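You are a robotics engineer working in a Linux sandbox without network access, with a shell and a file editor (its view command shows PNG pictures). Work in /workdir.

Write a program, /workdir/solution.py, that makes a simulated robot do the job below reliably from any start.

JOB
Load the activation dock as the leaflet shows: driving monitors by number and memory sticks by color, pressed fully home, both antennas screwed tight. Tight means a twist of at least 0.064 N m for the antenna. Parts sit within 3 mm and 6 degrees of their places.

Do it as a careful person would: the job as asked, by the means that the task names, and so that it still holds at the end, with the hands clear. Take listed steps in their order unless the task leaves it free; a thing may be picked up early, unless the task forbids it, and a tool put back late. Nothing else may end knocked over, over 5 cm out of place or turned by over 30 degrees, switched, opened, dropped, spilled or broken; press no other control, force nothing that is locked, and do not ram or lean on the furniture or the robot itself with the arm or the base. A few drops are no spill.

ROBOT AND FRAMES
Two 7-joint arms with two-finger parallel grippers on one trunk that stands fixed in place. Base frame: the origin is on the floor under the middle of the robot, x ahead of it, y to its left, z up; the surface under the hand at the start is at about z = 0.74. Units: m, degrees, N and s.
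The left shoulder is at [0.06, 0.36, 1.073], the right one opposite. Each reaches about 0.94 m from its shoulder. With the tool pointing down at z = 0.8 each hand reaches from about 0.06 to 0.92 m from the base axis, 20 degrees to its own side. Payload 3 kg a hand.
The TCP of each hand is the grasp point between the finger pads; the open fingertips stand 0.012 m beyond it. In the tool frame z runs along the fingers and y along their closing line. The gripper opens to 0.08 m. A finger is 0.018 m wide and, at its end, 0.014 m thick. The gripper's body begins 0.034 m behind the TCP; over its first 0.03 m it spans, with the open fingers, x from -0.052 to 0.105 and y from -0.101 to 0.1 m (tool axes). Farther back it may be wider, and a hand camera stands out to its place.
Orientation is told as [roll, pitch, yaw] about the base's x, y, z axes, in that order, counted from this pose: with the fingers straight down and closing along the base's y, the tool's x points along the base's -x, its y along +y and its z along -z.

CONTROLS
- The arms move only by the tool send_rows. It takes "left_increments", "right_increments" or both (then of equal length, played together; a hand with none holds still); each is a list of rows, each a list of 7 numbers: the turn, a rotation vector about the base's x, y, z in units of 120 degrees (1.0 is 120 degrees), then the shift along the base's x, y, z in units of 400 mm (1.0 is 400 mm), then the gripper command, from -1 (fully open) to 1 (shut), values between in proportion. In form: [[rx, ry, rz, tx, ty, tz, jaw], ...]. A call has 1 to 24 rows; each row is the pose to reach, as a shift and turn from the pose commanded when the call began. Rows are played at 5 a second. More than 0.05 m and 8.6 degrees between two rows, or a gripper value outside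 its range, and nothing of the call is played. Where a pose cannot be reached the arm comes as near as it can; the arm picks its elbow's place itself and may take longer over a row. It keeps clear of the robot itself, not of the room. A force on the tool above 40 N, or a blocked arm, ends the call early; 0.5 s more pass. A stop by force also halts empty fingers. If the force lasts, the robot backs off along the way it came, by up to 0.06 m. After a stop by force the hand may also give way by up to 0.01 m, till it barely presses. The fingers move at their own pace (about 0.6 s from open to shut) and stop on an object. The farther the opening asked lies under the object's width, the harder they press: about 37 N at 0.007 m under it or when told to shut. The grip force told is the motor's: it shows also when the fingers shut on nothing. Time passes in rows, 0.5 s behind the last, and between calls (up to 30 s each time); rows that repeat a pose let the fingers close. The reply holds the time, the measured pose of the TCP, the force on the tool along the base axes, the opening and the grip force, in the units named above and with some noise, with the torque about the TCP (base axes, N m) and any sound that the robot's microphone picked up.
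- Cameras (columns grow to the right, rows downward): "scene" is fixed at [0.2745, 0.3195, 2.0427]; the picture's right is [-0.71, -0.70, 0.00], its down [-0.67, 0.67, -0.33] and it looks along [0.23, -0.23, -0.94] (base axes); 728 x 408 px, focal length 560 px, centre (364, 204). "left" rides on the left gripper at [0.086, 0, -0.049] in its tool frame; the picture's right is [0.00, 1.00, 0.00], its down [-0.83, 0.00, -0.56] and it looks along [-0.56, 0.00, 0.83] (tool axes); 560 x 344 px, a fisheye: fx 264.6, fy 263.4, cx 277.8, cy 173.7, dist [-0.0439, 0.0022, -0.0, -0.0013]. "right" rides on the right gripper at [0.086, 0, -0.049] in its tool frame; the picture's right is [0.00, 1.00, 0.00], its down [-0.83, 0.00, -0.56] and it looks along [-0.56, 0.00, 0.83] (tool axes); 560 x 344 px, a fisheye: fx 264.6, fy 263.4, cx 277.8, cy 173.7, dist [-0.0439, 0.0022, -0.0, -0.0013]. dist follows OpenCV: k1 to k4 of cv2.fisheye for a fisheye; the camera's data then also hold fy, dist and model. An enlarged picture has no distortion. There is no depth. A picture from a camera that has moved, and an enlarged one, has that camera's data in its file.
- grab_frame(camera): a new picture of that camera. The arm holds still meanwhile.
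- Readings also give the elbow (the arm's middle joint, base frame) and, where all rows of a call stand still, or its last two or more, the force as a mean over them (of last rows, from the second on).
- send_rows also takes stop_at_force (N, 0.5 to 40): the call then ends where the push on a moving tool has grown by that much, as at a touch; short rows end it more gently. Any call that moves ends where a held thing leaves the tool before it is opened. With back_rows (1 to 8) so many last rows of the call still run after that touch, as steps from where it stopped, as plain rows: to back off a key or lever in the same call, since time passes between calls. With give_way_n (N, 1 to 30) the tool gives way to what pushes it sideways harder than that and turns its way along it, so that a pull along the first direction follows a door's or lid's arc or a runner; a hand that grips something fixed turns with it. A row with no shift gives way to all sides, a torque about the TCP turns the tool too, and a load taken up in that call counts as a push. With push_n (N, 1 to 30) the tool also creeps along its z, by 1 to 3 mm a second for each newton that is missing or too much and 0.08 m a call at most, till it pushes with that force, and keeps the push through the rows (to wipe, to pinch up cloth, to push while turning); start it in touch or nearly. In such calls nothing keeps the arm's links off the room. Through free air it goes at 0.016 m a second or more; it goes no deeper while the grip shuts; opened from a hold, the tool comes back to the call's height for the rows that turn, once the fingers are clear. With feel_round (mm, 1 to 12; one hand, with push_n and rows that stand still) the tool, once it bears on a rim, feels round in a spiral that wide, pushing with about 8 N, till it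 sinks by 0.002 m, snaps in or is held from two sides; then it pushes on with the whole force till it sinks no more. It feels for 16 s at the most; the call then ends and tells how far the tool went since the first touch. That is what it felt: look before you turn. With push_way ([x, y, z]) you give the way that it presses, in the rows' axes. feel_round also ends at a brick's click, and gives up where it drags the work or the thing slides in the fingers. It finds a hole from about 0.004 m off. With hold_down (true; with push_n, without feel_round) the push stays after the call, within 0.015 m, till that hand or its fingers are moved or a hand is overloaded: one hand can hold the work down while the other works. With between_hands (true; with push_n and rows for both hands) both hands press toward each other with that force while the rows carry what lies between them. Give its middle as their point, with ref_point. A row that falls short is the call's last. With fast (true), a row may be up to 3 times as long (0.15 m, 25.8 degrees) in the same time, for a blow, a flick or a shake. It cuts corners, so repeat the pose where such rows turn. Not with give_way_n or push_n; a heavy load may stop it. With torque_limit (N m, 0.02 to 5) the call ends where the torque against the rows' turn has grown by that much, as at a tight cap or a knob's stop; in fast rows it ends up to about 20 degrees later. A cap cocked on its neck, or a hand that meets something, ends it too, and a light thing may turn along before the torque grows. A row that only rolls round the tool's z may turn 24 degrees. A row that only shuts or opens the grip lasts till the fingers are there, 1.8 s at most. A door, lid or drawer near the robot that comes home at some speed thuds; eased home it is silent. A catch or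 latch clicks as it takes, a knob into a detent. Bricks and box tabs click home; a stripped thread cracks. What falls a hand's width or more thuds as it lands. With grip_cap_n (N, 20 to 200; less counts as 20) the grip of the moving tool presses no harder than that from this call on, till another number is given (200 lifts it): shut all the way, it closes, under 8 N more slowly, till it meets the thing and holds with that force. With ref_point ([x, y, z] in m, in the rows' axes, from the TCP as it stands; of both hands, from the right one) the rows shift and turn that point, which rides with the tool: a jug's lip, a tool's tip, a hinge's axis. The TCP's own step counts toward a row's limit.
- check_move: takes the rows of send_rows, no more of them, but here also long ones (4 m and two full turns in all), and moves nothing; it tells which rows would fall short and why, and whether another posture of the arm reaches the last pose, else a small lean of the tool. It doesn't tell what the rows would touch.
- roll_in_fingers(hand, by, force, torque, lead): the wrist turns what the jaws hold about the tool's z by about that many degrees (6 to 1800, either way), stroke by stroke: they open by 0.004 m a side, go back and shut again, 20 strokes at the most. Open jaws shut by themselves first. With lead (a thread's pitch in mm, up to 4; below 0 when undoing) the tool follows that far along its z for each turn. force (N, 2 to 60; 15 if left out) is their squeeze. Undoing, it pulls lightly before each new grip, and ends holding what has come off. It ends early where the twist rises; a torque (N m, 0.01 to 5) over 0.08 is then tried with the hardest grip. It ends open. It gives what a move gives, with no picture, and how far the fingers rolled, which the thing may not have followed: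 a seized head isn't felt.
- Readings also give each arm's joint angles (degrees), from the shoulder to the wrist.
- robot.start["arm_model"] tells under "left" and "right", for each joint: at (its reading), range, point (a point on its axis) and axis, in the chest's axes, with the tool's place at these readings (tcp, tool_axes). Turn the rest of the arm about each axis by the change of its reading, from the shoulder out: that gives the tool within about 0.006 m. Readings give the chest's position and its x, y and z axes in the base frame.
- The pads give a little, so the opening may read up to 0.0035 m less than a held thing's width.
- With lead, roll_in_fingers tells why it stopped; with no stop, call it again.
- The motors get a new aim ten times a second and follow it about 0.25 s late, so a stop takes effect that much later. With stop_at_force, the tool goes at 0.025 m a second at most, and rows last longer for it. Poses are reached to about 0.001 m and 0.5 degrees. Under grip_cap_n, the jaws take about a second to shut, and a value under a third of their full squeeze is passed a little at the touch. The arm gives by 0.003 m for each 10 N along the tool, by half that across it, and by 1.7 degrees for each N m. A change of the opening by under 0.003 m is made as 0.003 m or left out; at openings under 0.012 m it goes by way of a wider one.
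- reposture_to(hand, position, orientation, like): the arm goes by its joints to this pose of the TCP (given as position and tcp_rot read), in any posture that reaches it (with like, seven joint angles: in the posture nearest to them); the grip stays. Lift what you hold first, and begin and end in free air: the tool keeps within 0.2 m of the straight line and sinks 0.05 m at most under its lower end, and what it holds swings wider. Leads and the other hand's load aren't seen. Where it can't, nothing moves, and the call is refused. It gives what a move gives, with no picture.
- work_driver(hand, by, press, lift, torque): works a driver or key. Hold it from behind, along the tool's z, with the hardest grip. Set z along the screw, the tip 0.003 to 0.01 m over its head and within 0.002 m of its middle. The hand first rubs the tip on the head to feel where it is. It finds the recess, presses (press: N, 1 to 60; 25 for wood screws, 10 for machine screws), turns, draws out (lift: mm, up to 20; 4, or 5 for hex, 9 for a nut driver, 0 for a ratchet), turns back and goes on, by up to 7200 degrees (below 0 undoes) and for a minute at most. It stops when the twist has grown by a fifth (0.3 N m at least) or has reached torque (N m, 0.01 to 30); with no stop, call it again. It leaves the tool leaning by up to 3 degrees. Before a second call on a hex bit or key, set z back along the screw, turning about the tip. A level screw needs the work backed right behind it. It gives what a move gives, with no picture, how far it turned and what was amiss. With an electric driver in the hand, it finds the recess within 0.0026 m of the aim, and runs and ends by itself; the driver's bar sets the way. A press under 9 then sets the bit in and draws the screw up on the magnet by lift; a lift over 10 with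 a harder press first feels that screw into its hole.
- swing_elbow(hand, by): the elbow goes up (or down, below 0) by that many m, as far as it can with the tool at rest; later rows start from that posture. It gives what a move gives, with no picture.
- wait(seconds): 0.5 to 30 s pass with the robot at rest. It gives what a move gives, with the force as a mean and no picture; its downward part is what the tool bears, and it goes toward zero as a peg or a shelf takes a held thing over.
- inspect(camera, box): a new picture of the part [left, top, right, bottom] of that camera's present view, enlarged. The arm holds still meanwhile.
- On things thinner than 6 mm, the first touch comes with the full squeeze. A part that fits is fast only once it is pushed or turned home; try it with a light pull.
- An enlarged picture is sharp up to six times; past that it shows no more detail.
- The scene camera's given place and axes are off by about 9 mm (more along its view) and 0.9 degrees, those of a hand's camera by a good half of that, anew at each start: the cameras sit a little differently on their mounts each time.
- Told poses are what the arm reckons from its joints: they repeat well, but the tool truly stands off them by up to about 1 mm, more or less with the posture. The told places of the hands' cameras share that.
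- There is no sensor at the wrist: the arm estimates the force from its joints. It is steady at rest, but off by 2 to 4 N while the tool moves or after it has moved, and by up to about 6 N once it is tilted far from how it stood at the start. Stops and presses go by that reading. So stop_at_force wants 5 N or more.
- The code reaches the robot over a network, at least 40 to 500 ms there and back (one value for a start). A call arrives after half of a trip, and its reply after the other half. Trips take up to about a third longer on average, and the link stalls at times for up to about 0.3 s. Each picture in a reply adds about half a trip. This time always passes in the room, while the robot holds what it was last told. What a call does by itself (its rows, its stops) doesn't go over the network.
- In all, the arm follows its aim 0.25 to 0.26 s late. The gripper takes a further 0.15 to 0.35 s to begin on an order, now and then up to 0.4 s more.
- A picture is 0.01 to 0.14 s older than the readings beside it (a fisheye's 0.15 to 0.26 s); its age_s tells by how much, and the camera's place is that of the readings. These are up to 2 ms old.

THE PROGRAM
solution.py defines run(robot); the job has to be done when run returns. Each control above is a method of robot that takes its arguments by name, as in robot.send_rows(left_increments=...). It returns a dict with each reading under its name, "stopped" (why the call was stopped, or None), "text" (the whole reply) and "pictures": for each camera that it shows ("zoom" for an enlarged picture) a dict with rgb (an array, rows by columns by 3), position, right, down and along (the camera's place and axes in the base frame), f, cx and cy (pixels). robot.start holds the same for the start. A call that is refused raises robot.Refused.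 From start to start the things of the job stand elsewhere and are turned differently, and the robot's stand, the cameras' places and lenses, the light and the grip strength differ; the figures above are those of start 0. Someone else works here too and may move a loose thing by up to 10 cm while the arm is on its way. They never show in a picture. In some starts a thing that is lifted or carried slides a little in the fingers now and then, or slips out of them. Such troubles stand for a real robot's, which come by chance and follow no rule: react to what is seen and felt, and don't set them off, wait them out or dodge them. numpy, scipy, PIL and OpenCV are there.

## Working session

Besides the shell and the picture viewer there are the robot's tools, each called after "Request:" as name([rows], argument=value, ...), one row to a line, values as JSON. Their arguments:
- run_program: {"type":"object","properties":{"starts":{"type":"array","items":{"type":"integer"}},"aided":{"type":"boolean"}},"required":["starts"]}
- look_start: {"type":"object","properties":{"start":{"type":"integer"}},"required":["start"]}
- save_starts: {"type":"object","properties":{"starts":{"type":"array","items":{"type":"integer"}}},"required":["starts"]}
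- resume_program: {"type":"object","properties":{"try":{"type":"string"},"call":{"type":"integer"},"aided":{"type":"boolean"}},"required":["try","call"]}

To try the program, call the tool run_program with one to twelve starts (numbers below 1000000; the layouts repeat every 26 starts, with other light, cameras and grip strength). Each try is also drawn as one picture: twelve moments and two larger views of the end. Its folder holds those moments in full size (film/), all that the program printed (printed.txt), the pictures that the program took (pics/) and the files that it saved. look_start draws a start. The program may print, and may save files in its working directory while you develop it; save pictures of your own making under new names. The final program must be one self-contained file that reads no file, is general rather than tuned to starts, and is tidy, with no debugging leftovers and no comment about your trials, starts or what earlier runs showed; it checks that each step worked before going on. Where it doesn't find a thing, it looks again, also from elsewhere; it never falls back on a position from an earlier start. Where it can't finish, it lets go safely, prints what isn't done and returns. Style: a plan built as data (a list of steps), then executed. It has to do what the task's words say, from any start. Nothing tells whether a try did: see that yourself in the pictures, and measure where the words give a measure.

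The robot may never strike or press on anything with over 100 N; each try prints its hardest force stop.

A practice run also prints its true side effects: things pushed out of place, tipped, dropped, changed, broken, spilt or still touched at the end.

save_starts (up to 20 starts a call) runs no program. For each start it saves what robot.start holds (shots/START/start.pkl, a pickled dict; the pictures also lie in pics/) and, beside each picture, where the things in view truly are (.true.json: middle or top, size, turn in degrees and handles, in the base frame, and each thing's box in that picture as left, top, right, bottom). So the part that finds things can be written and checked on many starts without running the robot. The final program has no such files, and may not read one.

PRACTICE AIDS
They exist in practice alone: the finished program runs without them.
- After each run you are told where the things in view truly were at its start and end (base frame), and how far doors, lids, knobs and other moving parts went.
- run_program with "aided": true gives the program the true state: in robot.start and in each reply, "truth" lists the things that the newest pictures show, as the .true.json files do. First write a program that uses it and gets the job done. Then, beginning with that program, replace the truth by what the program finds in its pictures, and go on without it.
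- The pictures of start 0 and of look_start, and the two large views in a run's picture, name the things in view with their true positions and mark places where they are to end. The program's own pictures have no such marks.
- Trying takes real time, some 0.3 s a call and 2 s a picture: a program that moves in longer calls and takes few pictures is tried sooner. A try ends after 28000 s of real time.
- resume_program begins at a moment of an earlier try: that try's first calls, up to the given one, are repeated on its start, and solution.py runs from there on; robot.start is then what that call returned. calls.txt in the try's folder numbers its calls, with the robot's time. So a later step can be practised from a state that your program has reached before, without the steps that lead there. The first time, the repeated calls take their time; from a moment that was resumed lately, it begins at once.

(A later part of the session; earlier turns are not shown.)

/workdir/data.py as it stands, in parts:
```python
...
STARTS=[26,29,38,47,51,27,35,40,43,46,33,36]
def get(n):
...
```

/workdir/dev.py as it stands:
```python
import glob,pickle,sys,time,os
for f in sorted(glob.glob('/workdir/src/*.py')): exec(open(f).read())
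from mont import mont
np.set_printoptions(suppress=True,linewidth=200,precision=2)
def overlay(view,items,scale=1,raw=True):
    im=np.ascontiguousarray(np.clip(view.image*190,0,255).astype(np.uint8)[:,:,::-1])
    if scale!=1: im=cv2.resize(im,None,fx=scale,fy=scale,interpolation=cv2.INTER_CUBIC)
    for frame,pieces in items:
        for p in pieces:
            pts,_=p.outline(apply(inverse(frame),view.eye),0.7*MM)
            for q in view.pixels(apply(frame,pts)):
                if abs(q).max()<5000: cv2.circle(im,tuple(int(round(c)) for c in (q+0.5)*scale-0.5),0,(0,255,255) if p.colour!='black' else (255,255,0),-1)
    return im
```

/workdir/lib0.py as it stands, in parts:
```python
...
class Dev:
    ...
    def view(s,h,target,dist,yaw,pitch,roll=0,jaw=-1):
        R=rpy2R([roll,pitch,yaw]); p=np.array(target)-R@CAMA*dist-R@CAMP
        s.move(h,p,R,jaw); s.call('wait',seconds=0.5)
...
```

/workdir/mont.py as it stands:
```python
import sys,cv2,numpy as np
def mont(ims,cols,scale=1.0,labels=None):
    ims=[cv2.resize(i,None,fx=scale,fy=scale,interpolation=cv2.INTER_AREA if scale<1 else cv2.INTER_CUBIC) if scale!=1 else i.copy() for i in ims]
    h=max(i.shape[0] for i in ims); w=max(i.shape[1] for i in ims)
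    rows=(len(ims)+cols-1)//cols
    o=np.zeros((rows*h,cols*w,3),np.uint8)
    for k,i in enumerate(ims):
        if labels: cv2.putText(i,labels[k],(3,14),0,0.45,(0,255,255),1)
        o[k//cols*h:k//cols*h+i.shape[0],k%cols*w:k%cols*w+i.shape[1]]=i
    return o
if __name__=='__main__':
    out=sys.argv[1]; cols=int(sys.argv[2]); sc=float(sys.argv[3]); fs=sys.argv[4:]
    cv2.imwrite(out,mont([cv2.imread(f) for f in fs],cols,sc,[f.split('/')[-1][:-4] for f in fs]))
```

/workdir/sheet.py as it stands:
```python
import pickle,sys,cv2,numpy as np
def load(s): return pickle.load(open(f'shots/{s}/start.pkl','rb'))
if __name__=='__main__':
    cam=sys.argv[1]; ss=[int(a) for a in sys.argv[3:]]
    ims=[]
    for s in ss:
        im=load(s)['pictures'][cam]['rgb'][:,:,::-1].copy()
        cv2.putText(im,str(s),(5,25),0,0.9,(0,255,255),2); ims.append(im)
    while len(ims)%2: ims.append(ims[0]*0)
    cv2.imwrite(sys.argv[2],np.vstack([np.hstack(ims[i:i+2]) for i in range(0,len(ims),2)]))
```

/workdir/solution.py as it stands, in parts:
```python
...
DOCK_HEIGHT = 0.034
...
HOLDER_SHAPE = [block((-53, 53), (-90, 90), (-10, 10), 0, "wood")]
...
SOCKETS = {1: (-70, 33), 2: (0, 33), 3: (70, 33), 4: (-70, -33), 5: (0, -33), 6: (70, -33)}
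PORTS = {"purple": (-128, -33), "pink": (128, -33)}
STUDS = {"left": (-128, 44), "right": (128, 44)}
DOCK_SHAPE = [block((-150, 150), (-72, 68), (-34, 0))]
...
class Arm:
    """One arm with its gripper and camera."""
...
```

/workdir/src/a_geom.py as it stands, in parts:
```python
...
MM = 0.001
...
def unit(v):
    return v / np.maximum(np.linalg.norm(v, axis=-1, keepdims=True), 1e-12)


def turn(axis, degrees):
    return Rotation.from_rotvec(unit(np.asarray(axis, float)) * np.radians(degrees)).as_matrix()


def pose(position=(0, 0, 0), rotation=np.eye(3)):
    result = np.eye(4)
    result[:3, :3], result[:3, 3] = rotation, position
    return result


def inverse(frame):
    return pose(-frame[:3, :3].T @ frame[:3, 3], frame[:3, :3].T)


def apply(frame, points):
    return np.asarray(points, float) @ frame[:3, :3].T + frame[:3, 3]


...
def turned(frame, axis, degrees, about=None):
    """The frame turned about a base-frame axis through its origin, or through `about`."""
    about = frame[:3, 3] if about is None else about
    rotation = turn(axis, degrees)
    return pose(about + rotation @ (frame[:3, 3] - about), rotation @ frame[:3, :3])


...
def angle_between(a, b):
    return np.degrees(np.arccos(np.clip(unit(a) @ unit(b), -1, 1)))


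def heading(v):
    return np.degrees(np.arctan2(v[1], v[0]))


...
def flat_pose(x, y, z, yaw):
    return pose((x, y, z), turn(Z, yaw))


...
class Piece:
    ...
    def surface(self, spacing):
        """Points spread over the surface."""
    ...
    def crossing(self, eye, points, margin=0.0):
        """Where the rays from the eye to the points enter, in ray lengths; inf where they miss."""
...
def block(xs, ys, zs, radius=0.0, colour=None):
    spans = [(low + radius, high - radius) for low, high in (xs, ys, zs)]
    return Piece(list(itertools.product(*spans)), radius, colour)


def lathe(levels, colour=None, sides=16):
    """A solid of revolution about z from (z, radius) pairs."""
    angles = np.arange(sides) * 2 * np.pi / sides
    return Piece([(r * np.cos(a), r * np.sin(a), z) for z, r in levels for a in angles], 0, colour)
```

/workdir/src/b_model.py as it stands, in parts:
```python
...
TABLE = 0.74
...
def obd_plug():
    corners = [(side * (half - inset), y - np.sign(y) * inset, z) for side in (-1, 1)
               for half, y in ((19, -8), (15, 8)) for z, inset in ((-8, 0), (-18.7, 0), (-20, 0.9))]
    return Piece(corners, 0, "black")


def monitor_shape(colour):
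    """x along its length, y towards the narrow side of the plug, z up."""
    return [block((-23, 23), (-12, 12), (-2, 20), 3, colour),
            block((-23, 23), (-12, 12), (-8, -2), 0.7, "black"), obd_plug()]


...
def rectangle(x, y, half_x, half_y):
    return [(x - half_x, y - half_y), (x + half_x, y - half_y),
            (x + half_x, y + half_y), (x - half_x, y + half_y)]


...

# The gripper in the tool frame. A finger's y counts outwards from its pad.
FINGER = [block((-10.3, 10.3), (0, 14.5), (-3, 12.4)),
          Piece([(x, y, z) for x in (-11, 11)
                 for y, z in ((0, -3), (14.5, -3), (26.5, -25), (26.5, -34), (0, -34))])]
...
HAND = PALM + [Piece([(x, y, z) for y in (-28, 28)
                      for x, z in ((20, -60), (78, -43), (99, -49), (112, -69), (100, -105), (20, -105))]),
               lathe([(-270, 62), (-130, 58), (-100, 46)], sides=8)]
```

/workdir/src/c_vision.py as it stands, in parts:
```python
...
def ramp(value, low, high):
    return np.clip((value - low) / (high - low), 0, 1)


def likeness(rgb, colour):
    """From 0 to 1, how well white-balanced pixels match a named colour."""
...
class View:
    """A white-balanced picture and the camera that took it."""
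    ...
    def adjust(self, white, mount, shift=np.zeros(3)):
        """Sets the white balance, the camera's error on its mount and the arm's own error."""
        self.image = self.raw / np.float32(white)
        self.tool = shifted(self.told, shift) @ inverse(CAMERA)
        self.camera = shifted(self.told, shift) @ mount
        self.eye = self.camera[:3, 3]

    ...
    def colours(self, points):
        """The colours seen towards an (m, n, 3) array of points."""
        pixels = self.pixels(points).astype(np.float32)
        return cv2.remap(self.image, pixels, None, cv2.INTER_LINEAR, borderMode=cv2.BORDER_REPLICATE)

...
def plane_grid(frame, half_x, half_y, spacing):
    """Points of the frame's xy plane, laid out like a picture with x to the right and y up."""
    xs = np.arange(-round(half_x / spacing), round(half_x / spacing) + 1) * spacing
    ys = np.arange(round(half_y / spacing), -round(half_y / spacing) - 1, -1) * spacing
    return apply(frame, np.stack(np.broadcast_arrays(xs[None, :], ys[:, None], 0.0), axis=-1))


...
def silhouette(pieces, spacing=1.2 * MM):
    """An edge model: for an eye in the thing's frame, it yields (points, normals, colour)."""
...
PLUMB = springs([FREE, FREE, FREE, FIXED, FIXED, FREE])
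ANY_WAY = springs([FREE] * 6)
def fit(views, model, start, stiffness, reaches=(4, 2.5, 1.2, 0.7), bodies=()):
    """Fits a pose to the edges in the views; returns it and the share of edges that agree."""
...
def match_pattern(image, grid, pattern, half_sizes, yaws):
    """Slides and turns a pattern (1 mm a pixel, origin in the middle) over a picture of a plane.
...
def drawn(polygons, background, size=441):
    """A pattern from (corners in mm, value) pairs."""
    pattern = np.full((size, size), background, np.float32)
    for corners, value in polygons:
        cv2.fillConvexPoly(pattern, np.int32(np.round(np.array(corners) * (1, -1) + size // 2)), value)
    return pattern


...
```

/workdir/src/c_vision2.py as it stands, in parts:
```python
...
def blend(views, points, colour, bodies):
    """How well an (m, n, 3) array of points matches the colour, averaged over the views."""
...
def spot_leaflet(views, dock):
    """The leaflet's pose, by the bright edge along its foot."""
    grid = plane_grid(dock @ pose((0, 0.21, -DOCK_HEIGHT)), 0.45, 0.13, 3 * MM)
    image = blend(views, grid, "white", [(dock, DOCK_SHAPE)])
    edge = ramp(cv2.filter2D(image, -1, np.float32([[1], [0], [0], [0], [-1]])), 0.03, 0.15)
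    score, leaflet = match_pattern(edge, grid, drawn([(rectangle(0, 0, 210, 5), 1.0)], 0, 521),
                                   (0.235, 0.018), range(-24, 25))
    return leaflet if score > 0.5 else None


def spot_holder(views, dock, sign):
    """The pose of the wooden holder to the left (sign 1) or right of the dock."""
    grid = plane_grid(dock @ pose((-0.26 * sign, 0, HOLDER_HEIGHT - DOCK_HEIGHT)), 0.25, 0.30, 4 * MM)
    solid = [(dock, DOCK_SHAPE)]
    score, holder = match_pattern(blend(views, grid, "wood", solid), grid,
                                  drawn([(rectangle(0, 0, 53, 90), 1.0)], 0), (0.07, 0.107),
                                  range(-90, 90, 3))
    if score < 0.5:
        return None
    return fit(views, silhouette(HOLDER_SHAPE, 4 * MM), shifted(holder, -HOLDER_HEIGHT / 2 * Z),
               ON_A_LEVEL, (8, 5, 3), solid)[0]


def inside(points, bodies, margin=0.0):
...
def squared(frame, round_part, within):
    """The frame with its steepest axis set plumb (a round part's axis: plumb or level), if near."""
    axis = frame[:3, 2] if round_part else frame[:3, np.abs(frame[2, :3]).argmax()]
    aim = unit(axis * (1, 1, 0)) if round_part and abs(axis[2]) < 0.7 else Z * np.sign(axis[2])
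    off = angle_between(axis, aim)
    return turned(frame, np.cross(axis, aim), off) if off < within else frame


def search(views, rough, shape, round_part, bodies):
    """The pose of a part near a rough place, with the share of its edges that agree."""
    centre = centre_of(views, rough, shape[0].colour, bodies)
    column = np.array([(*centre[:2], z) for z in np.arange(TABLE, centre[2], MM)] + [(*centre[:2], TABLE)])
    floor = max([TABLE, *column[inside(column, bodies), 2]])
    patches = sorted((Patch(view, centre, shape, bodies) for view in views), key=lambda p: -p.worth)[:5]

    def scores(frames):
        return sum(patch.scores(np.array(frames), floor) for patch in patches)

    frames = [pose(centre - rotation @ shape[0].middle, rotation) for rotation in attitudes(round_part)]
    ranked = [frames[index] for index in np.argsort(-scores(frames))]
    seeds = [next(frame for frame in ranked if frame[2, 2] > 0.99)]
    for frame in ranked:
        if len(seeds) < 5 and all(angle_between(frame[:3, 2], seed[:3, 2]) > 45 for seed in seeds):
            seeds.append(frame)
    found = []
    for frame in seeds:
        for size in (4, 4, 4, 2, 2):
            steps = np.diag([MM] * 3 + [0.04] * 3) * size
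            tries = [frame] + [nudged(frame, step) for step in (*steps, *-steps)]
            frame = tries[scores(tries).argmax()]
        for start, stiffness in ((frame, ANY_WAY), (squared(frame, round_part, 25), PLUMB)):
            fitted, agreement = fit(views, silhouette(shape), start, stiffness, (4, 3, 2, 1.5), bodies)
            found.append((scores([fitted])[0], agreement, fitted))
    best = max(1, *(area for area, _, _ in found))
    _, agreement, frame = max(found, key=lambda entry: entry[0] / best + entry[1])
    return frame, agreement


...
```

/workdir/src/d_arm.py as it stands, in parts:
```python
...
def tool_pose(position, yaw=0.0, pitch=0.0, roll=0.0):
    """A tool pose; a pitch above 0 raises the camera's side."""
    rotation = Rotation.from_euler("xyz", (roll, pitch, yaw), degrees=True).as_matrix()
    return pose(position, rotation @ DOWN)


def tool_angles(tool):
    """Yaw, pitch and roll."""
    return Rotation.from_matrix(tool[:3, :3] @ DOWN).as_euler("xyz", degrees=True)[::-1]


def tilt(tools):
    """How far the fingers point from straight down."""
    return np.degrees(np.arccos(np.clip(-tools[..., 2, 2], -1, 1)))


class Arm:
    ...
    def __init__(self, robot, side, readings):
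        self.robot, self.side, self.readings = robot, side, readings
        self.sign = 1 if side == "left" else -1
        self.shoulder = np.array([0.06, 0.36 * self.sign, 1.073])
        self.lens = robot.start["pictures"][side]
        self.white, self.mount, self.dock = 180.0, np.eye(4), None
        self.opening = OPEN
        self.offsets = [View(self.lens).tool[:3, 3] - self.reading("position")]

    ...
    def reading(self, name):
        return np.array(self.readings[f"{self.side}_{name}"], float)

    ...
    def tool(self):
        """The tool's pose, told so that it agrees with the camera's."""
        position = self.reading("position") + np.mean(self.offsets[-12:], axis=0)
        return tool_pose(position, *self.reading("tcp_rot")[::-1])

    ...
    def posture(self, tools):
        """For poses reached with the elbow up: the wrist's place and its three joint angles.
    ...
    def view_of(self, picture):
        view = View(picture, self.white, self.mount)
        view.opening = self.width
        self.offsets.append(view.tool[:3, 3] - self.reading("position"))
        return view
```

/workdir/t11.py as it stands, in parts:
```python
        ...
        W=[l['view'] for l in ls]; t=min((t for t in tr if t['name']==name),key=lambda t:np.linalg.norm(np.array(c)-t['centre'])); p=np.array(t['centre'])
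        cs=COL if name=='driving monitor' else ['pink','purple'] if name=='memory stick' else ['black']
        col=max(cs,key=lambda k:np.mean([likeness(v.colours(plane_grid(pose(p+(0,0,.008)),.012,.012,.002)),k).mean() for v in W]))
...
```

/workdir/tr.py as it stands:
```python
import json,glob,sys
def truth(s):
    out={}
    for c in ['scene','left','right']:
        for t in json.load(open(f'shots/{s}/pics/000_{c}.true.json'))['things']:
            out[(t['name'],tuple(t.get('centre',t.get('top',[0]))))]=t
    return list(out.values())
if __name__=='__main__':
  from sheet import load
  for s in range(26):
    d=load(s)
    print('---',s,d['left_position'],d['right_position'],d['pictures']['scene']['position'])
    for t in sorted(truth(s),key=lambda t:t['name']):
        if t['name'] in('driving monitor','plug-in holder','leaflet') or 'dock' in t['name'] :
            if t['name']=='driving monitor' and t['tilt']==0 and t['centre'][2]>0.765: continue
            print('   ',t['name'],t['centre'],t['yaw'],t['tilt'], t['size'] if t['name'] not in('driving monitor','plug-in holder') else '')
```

```bash
cd /workdir && sed -i 's/\[-1\]\])), 0.03, 0.15)/[-1]])), 0.02, 0.09)/' src/c_vision2.py && cat > t12.py <<'E'
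from data import *
ims=[]
for n in STARTS:
    L,C,tr=get(n); V=[l['view'] for l in L if l['tag']=='wide']; D=C['left']['dock']
    t=[t for t in tr if t['name']=='leaflet'][0]
    lf=spot_leaflet(V,D); print(n,((lf@pose((0,0.0965,0.133)))[:3,3]-t['centre']).round(3)*1000,round(heading(lf[:3,0])-t['yaw'],1),end=' | ')
for n,col in ((36,'white'),(26,'green'),(43,'red')):
    L,C,tr=get(n); V=[l['view'] for l in L if l['tag']=='wide']; D=C['left']['dock']
    B=[(D,DOCK_SHAPE+DOCK_PRINT)]+[(spot_holder(V,D,g),HOLDER_SHAPE) for g in(1,-1)]
    G={}
    for l in L:
        if l['tag'][0]=='close' and l['tag'][1]=='driving monitor': G.setdefault(tuple(l['tag'][2]),[]).append(l['view'])
    p,W=max(G.items(),key=lambda kv:np.mean([likeness(v.colours(plane_grid(pose(np.array(kv[0])+(0,0,.008)),.012,.012,.002)),col).mean() for v in kv[1]])); p=np.array(p)
    shape=monitor_shape(col); f,ag=search(W,p,shape,False,B); f,ag=fit(W,silhouette(shape),f,ANY_WAY,(2.5,1.5,1,0.7),B)
    for v in W:
        ims.append(cv2.resize(overlay(v,[(f,shape)]),(400,400))); ims.append(cv2.resize(np.uint8(likeness(v.image,col)*255)[:,:,None].repeat(3,2),(400,400)))
cv2.imwrite('v/a.png',mont(ims,4))
E
python t12.py
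```

```text
26 [  8. -15.   0.] -1.1 | Traceback (most recent call last):
  File "/workdir/t12.py", line 6, in <module>
    lf=spot_leaflet(V,D); print(n,((lf@pose((0,0.0965,0.133)))[:3,3]-t['centre']).round(3)*1000,round(heading(lf[:3,0])-t['yaw'],1),end=' | ')
                                    ~~^~~~~~~~~~~~~~~~~~~~~~~
ValueError: matmul: Input operand 0 does not have enough dimensions (has 0, gufunc core with signature (n?,k),(k,m?)->(n?,m?) requires 1)
```

```bash
cd /workdir && sed -i 's/\[-1\]\])), 0.02, 0.09)/[-1]])), 0.03, 0.15)/' src/c_vision2.py && cat > t13.py <<'E'
from data import *
ims=[]
for n in STARTS:
    L,C,tr=get(n); V=[l['view'] for l in L if l['tag']=='wide']; dock=C['left']['dock']
    t=[t for t in tr if t['name']=='leaflet'][0]
    grid = plane_grid(dock @ pose((0, 0.21, -DOCK_HEIGHT)), 0.45, 0.13, 3 * MM)
    image = blend(V, grid, "white", [(dock, DOCK_SHAPE)])
    out=[n]
    for k,(lo,hi,w) in enumerate([(0.03,0.15,0),(0.03,0.12,1.5),(0.02,0.12,3)]):
        edge = ramp(cv2.filter2D(image, -1, np.float32([[1], [0], [0], [0], [-1]])), lo,hi)
        score, lf = match_pattern(edge+w*image, grid, drawn([(rectangle(0,50,210,50),0.3*w),(rectangle(0, 0, 210, 5), 1.0+0.15*w)], 0, 521),(0.235, 0.018), range(-24, 25))
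        out+=[round(score,2),((lf@pose((0,0.0965,0.133)))[:2,3]-t['centre'][:2]).round(3)*1000,round(heading(lf[:3,0])-t['yaw'],1),'|']
    print(*out); ims.append(cv2.resize(np.uint8(np.clip(edge,0,1)*255)[:,:,None].repeat(3,2),None,fx=1.3,fy=1.3))
cv2.imwrite('v/b.png',mont(ims,3))
E
python t13.py; sed -i '3,6d' t12.py; python t12.py
```

```text
26 0.74 [ 5. -7.] -0.1 | 0.81 [ 8. -3.] -1.1 | 0.9 [8. 2.] -0.1 |
29 0.65 [ 7. 13.] -0.2 | 0.75 [10. -8.] -0.2 | 0.88 [10. -5.] -0.2 |
38 0.71 [12. 11.] 3.0 | 0.8 [  3. -38.] 1.0 | 0.89 [  3. -36.] 0.0 |
47 0.72 [ 4. -0.] 0.0 | 0.8 [ 7. -3.] 0.0 | 0.9 [ 7. -3.] 0.0 |
51 0.84 [-5. 55.] -0.1 | 0.85 [-5. 58.] -0.1 | 0.89 [-2. 49.] -0.1 |
27 0.73 [ 8. -1.] -0.1 | 0.79 [ 8. -4.] -0.1 | 0.86 [ 8. -7.] -0.1 |
35 0.72 [8. 2.] 0.0 | 0.77 [ 8. -1.] 0.0 | 0.85 [ 8. -7.] 0.0 |
40 0.63 [5. 1.] 0.0 | 0.72 [8. 7.] 0.0 | 0.84 [  12. -161.] 24.0 |
43 0.71 [11. 14.] 2.1 | 0.82 [11.  0.] 1.1 | 0.91 [11.  0.] 1.1 |
46 0.68 [5. 8.] 0.0 | 0.78 [ 8. 14.] 0.0 | 0.88 [ 8. 14.] 0.0 |
33 0.63 [ 6. -9.] 0.0 | 0.76 [ 9. -5.] -1.0 | 0.88 [ 9. -0.] 0.0 |
36 0.77 [ 20. -69.] -2.0 | 0.84 [ 5. 27.] -2.0 | 0.92 [ 8. 14.] -1.0 |
```

View /workdir/v/a.png

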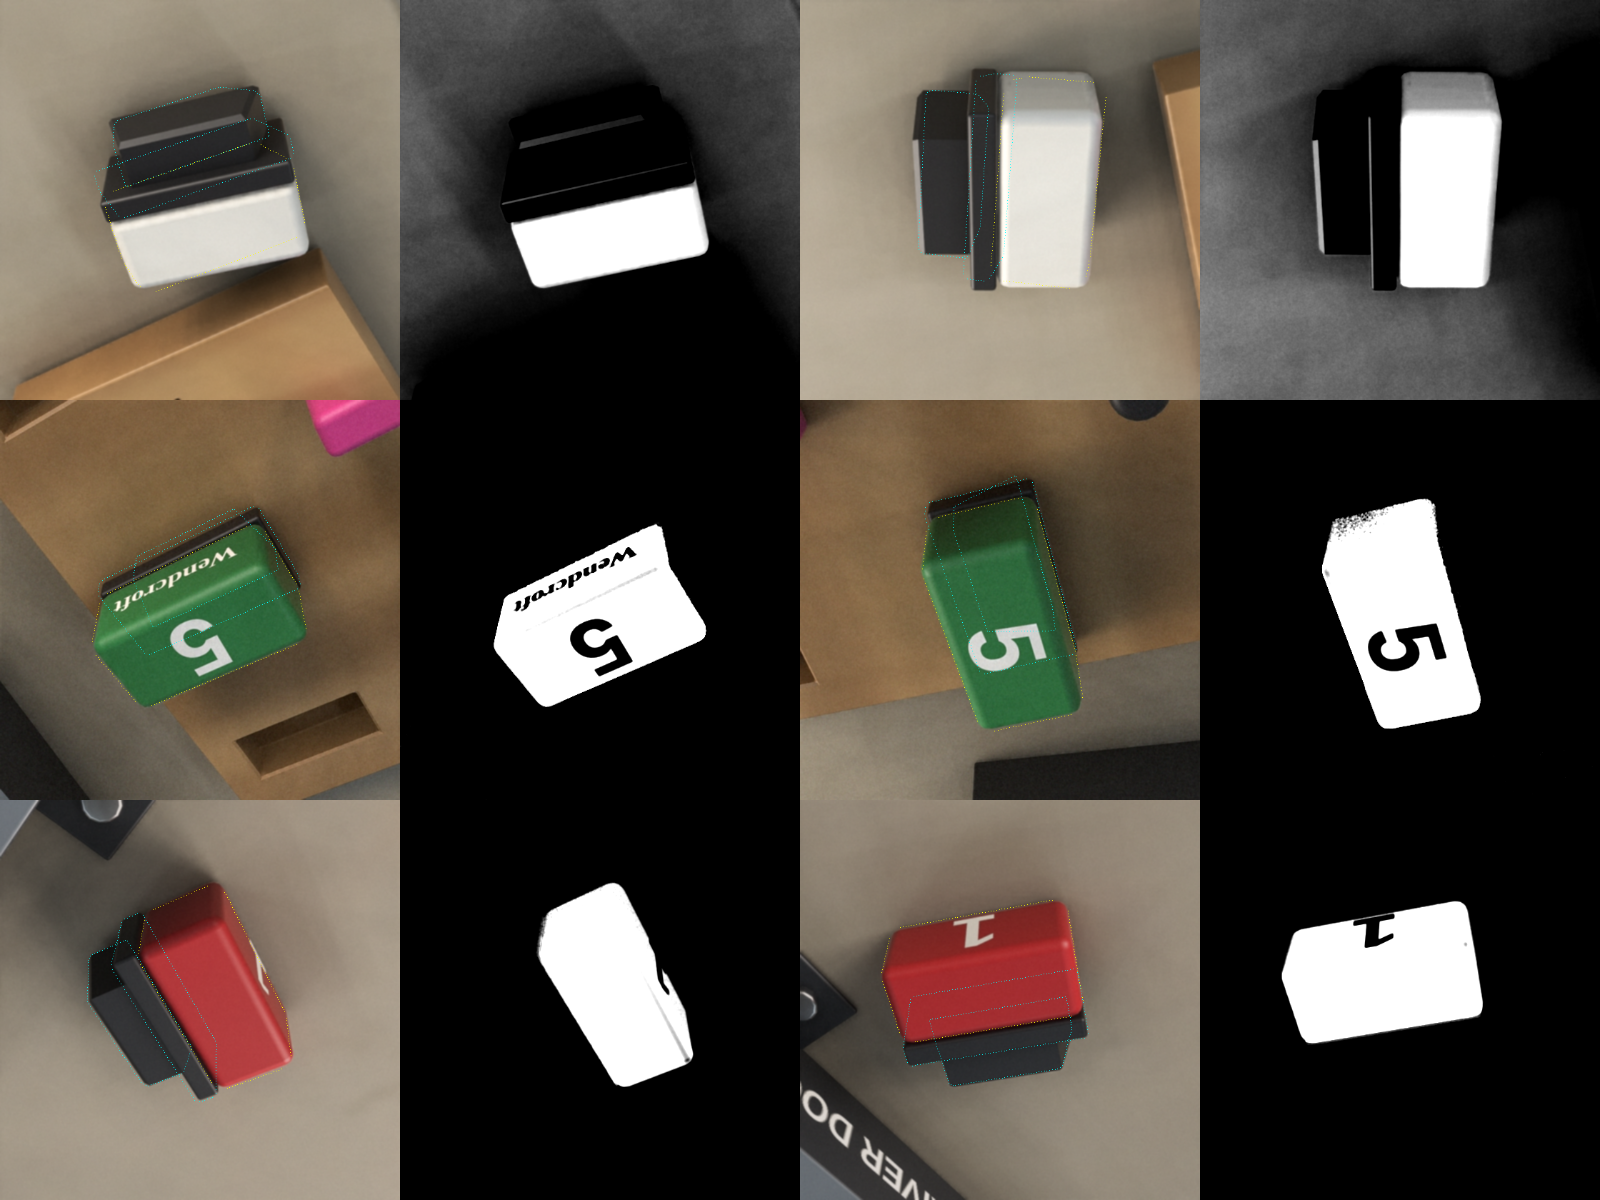

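```bash
cd /workdir && python - <<'E'
s=open('/workdir/src/c_vision2.py').read()
s=s.replace('''    return leaflet if score > 0.5 else None
''','''    if score < 0.5:
        return None
    sheet = plane_grid(leaflet @ pose((0, 0.035, 0.048), turn(X, 54)), 0.33, 0.045, 3 * MM)
    rise = np.gradient(np.median(blend(views, sheet, "white", [(dock, DOCK_SHAPE)]), axis=0))
    return leaflet @ pose((np.argmax(rise[:-140] - rise[140:]) - 40) * 3 * MM * X)
''')
s=s.replace('''def search(views, rough, shape, round_part, bodies):
    """The pose of a part near a rough place, with the share of its edges that agree."""
''','''def refine(views, start, part, bodies):
    """A part's pose fitted to close views, resting squarely if the edges allow; and the agreement."""
    reaches = (5, 4, 3, 2, 1.2, 0.8)
    free, agreement = fit(views, silhouette(part.shape), start, ANY_WAY, reaches, bodies)
    square = fit(views, silhouette(part.shape), squared(free, part.round, 20), PLUMB, reaches, bodies)
    return square if square[1] > agreement - 0.06 else (free, agreement)


def search(views, rough, part, bodies):
    """The pose of a part near a rough place, with the share of its edges that agree."""
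    shape, round_part = part.shape, part.round
''')
open('/workdir/src/c_vision2.py','w').write(s)

s=open('/workdir/src/b_model.py').read()
a=s.index('def monitor_shape'); b=s.index('HOLDER_SHAPE')
s=s[:a]+'''@dataclass(eq=False)
class Part:
    """A thing to be fitted. Its z points up when it is home; its plug or nut is at the bottom."""

    name: str
    shape: list
    core: tuple          # opposite corners (mm) of the region that the pads should press on
    grips: tuple         # (closing axis, width, drawback)
    seat: float          # height of its origin over the dock when it is home
    number: int = None
    round: bool = False
    pose: np.ndarray = None
    home: np.ndarray = None

    @property
    def corners(self):
        return np.vstack([piece.extremes for piece in self.shape])

    @property
    def centre(self):
        return self.pose[:3, 3]


def monitor(number, colour):
    """x runs along its length, y towards the narrow side of the plug and the top of its number."""
    shape = [block((-23, 23), (-12, 12), (-2, 20), 3, colour),
             block((-23, 23), (-12, 12), (-8, -2), 0.7, "black"), obd_plug()]
    return Part(f"monitor {number}", shape, ((-20, -9, -6), (20, 9, 17)),
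                ((Y, 0.024, 0), (X, 0.046, 0.3), (Z, 0.040, 0.6)), 0.008, number)


def stick(colour):
    shape = [block((-9.5, 9.5), (-4.5, 4.5), (-13, 25), 2, colour),
             block((-6, 6), (-2.25, 2.25), (-25, -13))]
    return Part(f"{colour} stick", shape, ((-8, -3, -11), (8, 3, 23)),
                ((Y, 0.009, 0), (X, 0.019, 0.2)), 0.013)


def antenna(name):
    shape = [lathe([(-21, 6.4), (9, 6.5), (29.6, 4.7), (31, 3.4)], "black"),
             lathe([(-31, 6.1), (-21, 6.1)], "gold")]
    return Part(name, shape, ((-3, -3, -16), (3, 3, 14)), ((Y, 0.013, 0),), 0.033, round=True)


'''+s[b:]
s=s.replace('''# The gripper in the tool frame.''','''# Another job's things stand to the right of the work area; the hands stay above them.
NEIGHBOUR_SHAPE = [block((385, 800), (-260, 300), (-34, 30))]

# The gripper in the tool frame.''')
open('/workdir/src/b_model.py','w').write(s)

s=open('/workdir/src/d_arm.py').read()
s=s.replace("self.white, self.mount, self.dock = 180.0, np.eye(4), None","self.white, self.mount, self.shift = 180.0, np.eye(4), np.zeros(3)")
s=s.replace('''position = self.reading("position") + np.mean(self.offsets[-12:], axis=0)''','''position = self.reading("position") + np.mean(self.offsets[-12:], axis=0) + self.shift''')
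s=s.replace('''        view = View(picture, self.white, self.mount)
        view.opening = self.width
        self.offsets.append(view.tool[:3, 3] - self.reading("position"))
        return view''','''        view = View(picture, self.width)
        self.offsets.append(view.tool[:3, 3] - self.reading("position"))
        view.adjust(self.white, self.mount, self.shift)
        return view''')
open('/workdir/src/d_arm.py','w').write(s)
E
cat > src/e_plan.py <<'E'


# ---------------------------------------------------------------- clearance

def surface_of(pieces, spacing):
    return np.vstack([piece.surface(spacing) for piece in pieces])


HAND_POINTS = np.vstack([surface_of(HAND[:-1], 7 * MM), surface_of(HAND[-1:], 18 * MM)])
FINGER_POINTS = surface_of(FINGER, 3.5 * MM)


def finger_points(opening):
    """Points on both fingers, for one opening or for an array of them."""
    one = FINGER_POINTS + np.multiply.outer(opening, Y / 2)[..., None, :]
    return np.concatenate([one, one * (1, -1, 1)], axis=-2)


def carried(frames, points):
    """The points, given in each of the frames, in the base frame."""
    return points @ frames[:, :3, :3].transpose(0, 2, 1) + frames[:, None, :3, 3]


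class Relief:
    """The heights of all known things over the table, a millimetre a cell."""

    CORNER, CELLS = np.array([0.15, -0.85]), np.array([1200, 1700])

    def __init__(self, bodies):
        heights = np.full(self.CELLS, TABLE, np.float32)
        for frame, pieces in bodies:
            for piece in pieces:
                outline = self.cells(apply(frame, piece.extremes))
                (x0, y0), (x1, y1) = outline.min(axis=0), outline.max(axis=0) + 1
                spots = np.mgrid[x0:x1, y0:y1].reshape(2, -1).T * MM + self.CORNER
                sky = np.r_[spots.mean(axis=0), 100.0]
                at = piece.crossing(apply(inverse(frame), sky),
                                    apply(inverse(frame), np.c_[spots, np.full(len(spots), TABLE)]))
                top = (sky[2] + at * (TABLE - sky[2])).reshape(x1 - x0, y1 - y0)
                heights[x0:x1, y0:y1] = np.maximum(heights[x0:x1, y0:y1], top)
        self.maps = {0: heights}

    def cells(self, points):
        return np.clip(np.rint((points[..., :2] - self.CORNER) / MM).astype(int), 0, self.CELLS - 1)

    def under(self, points, margin):
        """The greatest height within a margin (mm) of each point."""
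        if margin not in self.maps:
            disc = cv2.getStructuringElement(cv2.MORPH_ELLIPSE, (2 * abs(margin) + 1,) * 2)
            self.maps[margin] = (cv2.dilate if margin > 0 else cv2.erode)(self.maps[0], disc)
        cells = self.cells(points)
        return self.maps[margin][cells[..., 0], cells[..., 1]]

    def headroom(self, points, margin):
        """How far each set of points could sink before it meets something."""
        return (points[..., 2] - self.under(points, margin)).min(axis=-1)

    def crowding(self, tools, widths):
        """A cost for how tight it is for a hand at each pose, and how far it may open there."""
        body = carried(tools, HAND_POINTS)
        costs = np.full(len(tools), np.inf)
        for margin, cost in ((3, 1.5), (6, 0.5), (11, 0.0)):
            costs[self.headroom(body, margin) > margin * MM] = cost
        extra, openings = np.full(len(tools), np.inf), widths.copy()
        for play, margin, cost in ((2, -2, 6.0), (2, 1, 2.0), (3, 2, 1.0), (5, 3, 0.3), (7, 5, 0.0)):
            fingers = carried(tools, finger_points(widths + 2 * play * MM))
            free = self.headroom(fingers, margin) > 1.8 * MM
            extra[free], openings[free] = cost, widths[free] + 2 * play * MM
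        return costs + extra, openings


# ---------------------------------------------------------------- choosing grasps

PAD = np.array([(x, 0, z) for x in np.linspace(-8, 8, 7) for z in np.linspace(-6, 11, 7)]) * MM
MOST_TILT = 66


@dataclass
class Transfer:
    """One way to take a part and set it down."""

    cost: float
    arm: Arm
    pick: np.ndarray     # the tool's pose where it takes the part
    grip: np.ndarray     # the part's pose in the tool
    goal: np.ndarray     # the part's pose where it is set down
    width: float
    opening: float


def spun(frame, step):
    return [frame @ pose(rotation=turn(Z, angle)) for angle in range(0, 360, step)]


def grasps(part, frame):
    """All ways to take a part with level jaws: tool poses, grips, widths, spans and drawbacks."""
    frames = [frame]
    if part.round:
        frame = frame @ pose(rotation=turn(Z, heading(frame[2, :2])))
        frames = spun(frame, 20)[:9] if abs(frame[2, 2]) > 0.95 else [frame]
    low, high = np.array(part.core) * MM
    found = []
    for frame, (axis, width, drawback) in itertools.product(frames, part.grips):
        closing = frame[:3, :3] @ axis
        level = unit(closing * (1, 1, 0))
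        slant = angle_between(closing, level)
        if slant > 36:
            continue
        settled = turned(frame, np.cross(closing, level), slant)
        span = max(width, 2 * np.abs((apply(frame, part.corners) - frame[:3, 3]) @ level).max())
        across = np.eye(3)[axis == 0]
        middle = across.T @ across @ (low + high) / 2
        spots = middle + np.array(list(itertools.product(range(-15, 16, 3), repeat=2))) @ across * MM
        upright = frame[2, 2] > 0.95
        for half_turn, pitch in itertools.product((-90, 90), range(-64, 65, 8 if upright else 4)):
            tools = np.tile(tool_pose((0, 0, 0), heading(level) + half_turn, pitch), (len(spots), 1, 1))
            tools[:, :3, 3] = apply(settled, spots)
            grips = np.linalg.inv(tools) @ settled
            pads = carried(inverse(settled) @ tools, PAD)
            touch = (((pads >= low) & (pads <= high)) | (axis != 0)).all(axis=-1)
            hold = touch.mean(axis=1) / min(1, np.abs(across @ (high - low)).min() / 0.018)
            contact = (pads * touch[..., None]).sum(axis=1) / np.maximum(touch.sum(axis=1), 1)[:, None]
            flaws = (drawback + slant / 15 + 2 * np.maximum(0, 1 - hold)
                     + np.linalg.norm((contact - middle) * (1, 1, 0.4) * (axis == 0), axis=1) / 0.012)
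            sound = ((hold > 0.25) & (carried(grips, part.corners)[..., 2].min(axis=1) > -0.030)
                     & (carried(tools, FINGER[0].extremes)[..., 2].min(axis=1) > TABLE + 1.8 * MM))
            found += [(tools[i], grips[i], width, span, flaws[i]) for i in np.flatnonzero(sound)]
    return [np.array(column) for column in zip(*found)]


def effort(arm, tools):
    """A cost for leaning and straining; endless where the arm cannot go."""
    strain, lean = arm.strain(tools), tilt(tools)
    return np.where((strain < 0.9) & (lean <= MOST_TILT), 2.5 * strain + 0.6 * (lean / 45) ** 2, np.inf)


def transfers(part, frame, goals, arms, relief):
    """The best ways to bring a part from a pose to one of the (pose, cost) goals, best first."""
    options = grasps(part, frame)
    if not options or not goals:
        return []
    picks, grips, widths, spans, flaws = options
    room, openings = np.full(len(picks), np.nan), spans.copy()
    pairs = []
    for number, arm in enumerate(arms):
        start = flaws + effort(arm, picks)
        able = np.flatnonzero(np.isfinite(start))
        holds, twists = np.linalg.inv(grips[able]), arm.posture(picks[able])[3]
        for index, (goal, cost) in enumerate(goals):
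            places = goal @ holds
            fit_for = (np.abs(places[:, 2, 1]) < 0.1) & (tilt(places) <= MOST_TILT)
            places, chosen = places[fit_for], able[fit_for]
            swing = np.abs(arm.posture(places)[3] - twists[fit_for]) / 600
            costs = cost + start[chosen] + effort(arm, places) + swing
            pairs.append(np.c_[costs, np.tile((number, index), (len(chosen), 1)), chosen])
    pairs = np.vstack(pairs)
    pairs = pairs[np.isfinite(pairs[:, 0])]
    pairs = pairs[np.argsort(pairs[:, 0])]
    best = {}
    for chunk in np.array_split(pairs, 1 + len(pairs) // 250):
        if not len(chunk) or chunk[0, 0] > min([t.cost + 0.6 for t in best.values()], default=np.inf):
            break
        fresh = np.unique(chunk[:, 3].astype(int))
        fresh = fresh[np.isnan(room[fresh])]
        room[fresh], openings[fresh] = relief.crowding(picks[fresh], spans[fresh])
        chunk = chunk[np.isfinite(room[chunk[:, 3].astype(int)])]
        arm_of, goal_of, chosen = chunk[:, 1:].astype(int).T
        places = np.array([goal for goal, _ in goals])[goal_of] @ np.linalg.inv(grips[chosen])
        costs = chunk[:, 0] + room[chosen] + relief.crowding(places, widths[chosen])[0]
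        for cost, number, index, i in zip(costs, arm_of, goal_of, chosen):
            kind = (number, index, widths[i], round(tool_angles(picks[i])[0] / 60))
            if cost < (best[kind].cost if kind in best else np.inf):
                best[kind] = Transfer(cost, arms[number], picks[i], grips[i], goals[index][0],
                                      widths[i], openings[i])
    return sorted(best.values(), key=lambda transfer: transfer.cost)


def free_spots(dock, relief, near, count):
    """Places on the table with room all round, as (point, cost), the roomiest and nearest first."""
    spots = plane_grid(dock @ pose((0, -0.03, -DOCK_HEIGHT)), 0.26, 0.16, 0.02).reshape(-1, 3)
    costs = np.linalg.norm(spots - near, axis=1) * 3 + np.maximum(0, spots[:, 0] - 0.68) * 8
    for margin, cost in ((38, np.inf), (52, 1.0), (70, 0.5), (95, 0.3)):
        ring = np.array([turn(Z, angle) @ X * (margin - 11) * MM for angle in range(0, 360, 12)] + [0 * X])
        costs[(relief.under(spots[:, None] + ring, 11) > TABLE + MM).any(axis=1)] += cost
    chosen = []
    while len(chosen) < count and np.isfinite(costs.min()):
        best = costs.argmin()
        chosen.append((spots[best] * (1, 1, 0) + TABLE * Z, costs[best]))
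        costs[np.linalg.norm(spots - spots[best], axis=1) < 0.05] = np.inf
    return chosen


def resting(part, spots, attitude):
    """Goals that have the part rest in an attitude at the spots, turned every way."""
    height = -(part.corners @ attitude.T)[:, 2].min()
    return [(pose(spot + height * Z, turn(Z, yaw) @ attitude), cost)
            for spot, cost in spots for yaw in range(0, 360, 30)]


def onward(part, frame, home, arms, relief, spots):
    """Transfers to the part's place; for a monitor that is not upright, to stand it on the table."""
    if part.number and frame[2, 2] < 0.9:
        return transfers(part, frame, resting(part, spots, np.eye(3)), arms, relief)
    homes = [home] if part.number else spun(home, 20 if part.round else 180)
    return transfers(part, frame, [(goal, 0) for goal in homes], arms, relief)


def detours(part, frame, home, arms, relief, spots):
    """Transfers that only move the part to where it can be taken better, best first."""
    attitudes = [turn(X, 90), turn(X, -90)] + [np.eye(3)] * bool(part.number)
    goals = [goal for attitude in attitudes for goal in resting(part, spots, attitude)]
    found, following = [], {}
    for transfer in transfers(part, frame, goals, arms, relief):
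        key = transfer.goal.tobytes()
        if key not in following and len(following) < 12:
            following[key] = onward(part, transfer.goal, home, arms, relief, spots)
        if following.get(key):
            transfer.cost += following[key][0].cost
            found.append(transfer)
    return sorted(found, key=lambda transfer: transfer.cost)


def routes(part, home, arms, relief, dock):
    """The transfers worth trying next for a part, best first."""
    spots = free_spots(dock, relief, (part.centre + home[:3, 3]) / 2, 3)
    found = onward(part, part.pose, home, arms, relief, spots)
    if not found or found[0].cost > 9:
        found += detours(part, part.pose, home, arms, relief, spots)
    return sorted(found, key=lambda transfer: transfer.cost)
E
cat > t14.py <<'E'
from dev import *
from tr import truth
from sheet import load
import json
DK=json.load(open('docks.json'))
print(DK if isinstance(DK,dict) and 0 else str(DK)[:300])
for t in truth(20): print(t)
E
python t14.py | cut -c1-260 | head -8
```

```text
{'0': [0.6859999999999997, 0.08599999999999963, 1], '1': [0.7119999999999997, -0.0600000000000005, 1], '2': [0.6779999999999997, 0.0519999999999996, -1], '3': [0.7679999999999998, 0.0479999999999996, 1], '4': [0.6319999999999997, 0.03799999999999959, 0], '5': 
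{'name': 'driving monitor', 'centre': [0.552, -0.018, 0.752], 'size': [0.046, 0.024, 0.04], 'yaw': 58.0, 'tilt': 90, 'foot_top_z': [0.74, 0.764], 'box': [436, 155, 465, 189]}
{'name': 'driving monitor', 'centre': [0.842, 0.207, 0.752], 'size': [0.046, 0.024, 0.04], 'yaw': 121.0, 'tilt': 90, 'foot_top_z': [0.74, 0.764], 'box': [460, 253, 479, 272]}
{'name': 'driving monitor', 'centre': [0.832, -0.237, 0.752], 'size': [0.046, 0.024, 0.04], 'yaw': -136.0, 'tilt': 90, 'foot_top_z': [0.74, 0.764], 'box': [298, 271, 325, 292]}
{'name': 'driving monitor', 'centre': [0.576, 0.117, 0.752], 'size': [0.046, 0.024, 0.04], 'yaw': -167.0, 'tilt': 90, 'foot_top_z': [0.74, 0.764], 'box': [483, 167, 505, 195]}
{'name': 'driving monitor', 'centre': [0.79, 0.194, 0.752], 'size': [0.046, 0.024, 0.04], 'yaw': 72.0, 'tilt': 90, 'foot_top_z': [0.74, 0.764], 'box': [468, 240, 487, 258]}
{'name': 'driving monitor', 'centre': [0.64, -0.238, 0.768], 'size': [0.046, 0.024, 0.04], 'yaw': -106.0, 'tilt': 0, 'foot_top_z': [0.748, 0.788], 'box': [305, 214, 341, 243]}
{'name': 'memory stick', 'centre': [0.591, -0.281, 0.773], 'size': [0.019, 0.009, 0.05], 'yaw': -106.0, 'tilt': 0, 'foot_top_z': [0.748, 0.798], 'box': [289, 196, 304, 220]}
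```

```bash
cd /workdir && cat > t14.py <<'E'
from dev import *
from tr import truth
from sheet import load
import json
DK=json.load(open('docks.json'))
class Fake: pass
r=Fake(); r.start=load(0); arms=[Arm(r,s,dict(r.start)) for s in('left','right')]
def scene(s,sgn):
    T=truth(s); dock=flat_pose(*DK[str(s)][:2],0.774,-90)
    fixed=[(dock,DOCK_SHAPE+NEIGHBOUR_SHAPE)]; parts=[]
    for t in T:
        f=flat_pose(*t['centre'],t['yaw']) if 'centre' in t else None
        if t['name']=='plug-in holder': fixed.append((f,HOLDER_SHAPE))
        if t['name']=='leaflet': fixed.append((f@pose((0,-0.0965,-0.133)),LEAFLET_SHAPE))
    M=sorted([t for t in T if t['name']=='driving monitor'],key=lambda t:-t['tilt']+sgn*t['centre'][0])
    for i,t in enumerate(M):
        p=monitor(i+1,'red'); p.pose=flat_pose(*t['centre'],t['yaw'])@pose(rotation=turn(X,sgn*t['tilt'])); k=(i*sgn+(sgn<0)*5)%6+1
        p.home=dock@pose((*np.array(SOCKETS[k])*MM,p.seat)); parts.append(p)
    for t in T:
        left=t.get('centre',[0,0])[1]>dock[1,3]
        if t['name']=='memory stick':
            p=stick('pink' if left else 'purple'); p.home=dock@pose((*np.array(PORTS['pink' if left else 'purple'])*MM,p.seat)); p.pose=flat_pose(*t['centre'],t['yaw']); parts.append(p)
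    for t in T:
        left=t.get('centre',[0,0])[1]>dock[1,3]
        if t['name']=='antenna':
            p=antenna('antenna'); p.home=dock@pose((*np.array(STUDS['left' if left else 'right'])*MM,p.seat)); p.pose=flat_pose(*t['centre'],t['yaw']); parts.append(p)
    return dock,fixed,parts
if __name__=='__main__':
  sgn=int(sys.argv[1])
  for s in (map(int,sys.argv[2:]) if len(sys.argv)>2 else range(26)):
    dock,fixed,parts=scene(s,sgn); out=[]; t0=time.time()
    for p in parts:
        o=[]
        for k in range(4):
            rel=Relief(fixed+[(q.pose,q.shape) for q in parts if q is not p])
            R=routes(p,p.home,arms,rel,dock)
            if not R: o.append('NONE'); break
            t=R[0]; place=t.goal@inverse(t.grip); a,b=tool_angles(t.pick)[1],tool_angles(place)[1]
            o.append(f"{t.arm.side[0]}{t.cost:.1f}"+(f"({a:.0f},{b:.0f})" if abs(a)+abs(b)>1 else '')); p.pose=t.goal
            if np.linalg.norm(t.goal[:3,3]-p.home[:3,3])<1e-4: break
        p.pose=p.home; out.append(p.name[0]+':'+'>'.join(o))
    print(s,*out,'%.0fs'%(time.time()-t0),flush=True)
E
export OMP_NUM_THREADS=1 OPENBLAS_NUM_THREADS=1; timeout 500 python t14.py 1 0 20 12
```

```text
0 m:l3.9(52,-38)>l0.2(8,8) m:r3.9(-28,62)>l0.3(8,8) m:l6.4(4,4)>l4.2(52,-38)>l0.3 m:l0.1 m:r0.1 m:l0.1 p:l0.4(-8,-8) p:l0.3(8,8) a:r0.0 a:l0.0 48s
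20 m:l5.0(4,4)>l4.1(52,-38)>l0.6(-8,-8) m:l5.1(52,-38)>r1.3(-16,-16) m:l7.2(-8,-8)>l3.9(52,-38)>r0.2(-8,-8) m:r6.5(-16,-16)>l3.8(52,-38)>l0.2 m:l6.9(28,28)>l3.5(-32,58)>r0.2 m:r0.0 p:r1.7(24,24) p:l1.9(-16,-16) a:r0.0 a:l0.1 107s
12 m:r4.0(-32,58)>l1.1(8,8) m:l4.8(4,4)>l3.9(52,-38)>l2.3(16,16) m:l10.1(-20,-20)>l4.3(-32,58)>l3.0(-24,-24) m:l0.0 m:l3.0(24,24) m:r5.6(-24,-24) p:l1.6(-16,-16) p:l1.3(-16,-16) a:r2.1(32,32) a:l0.2(16,16) 45s
```

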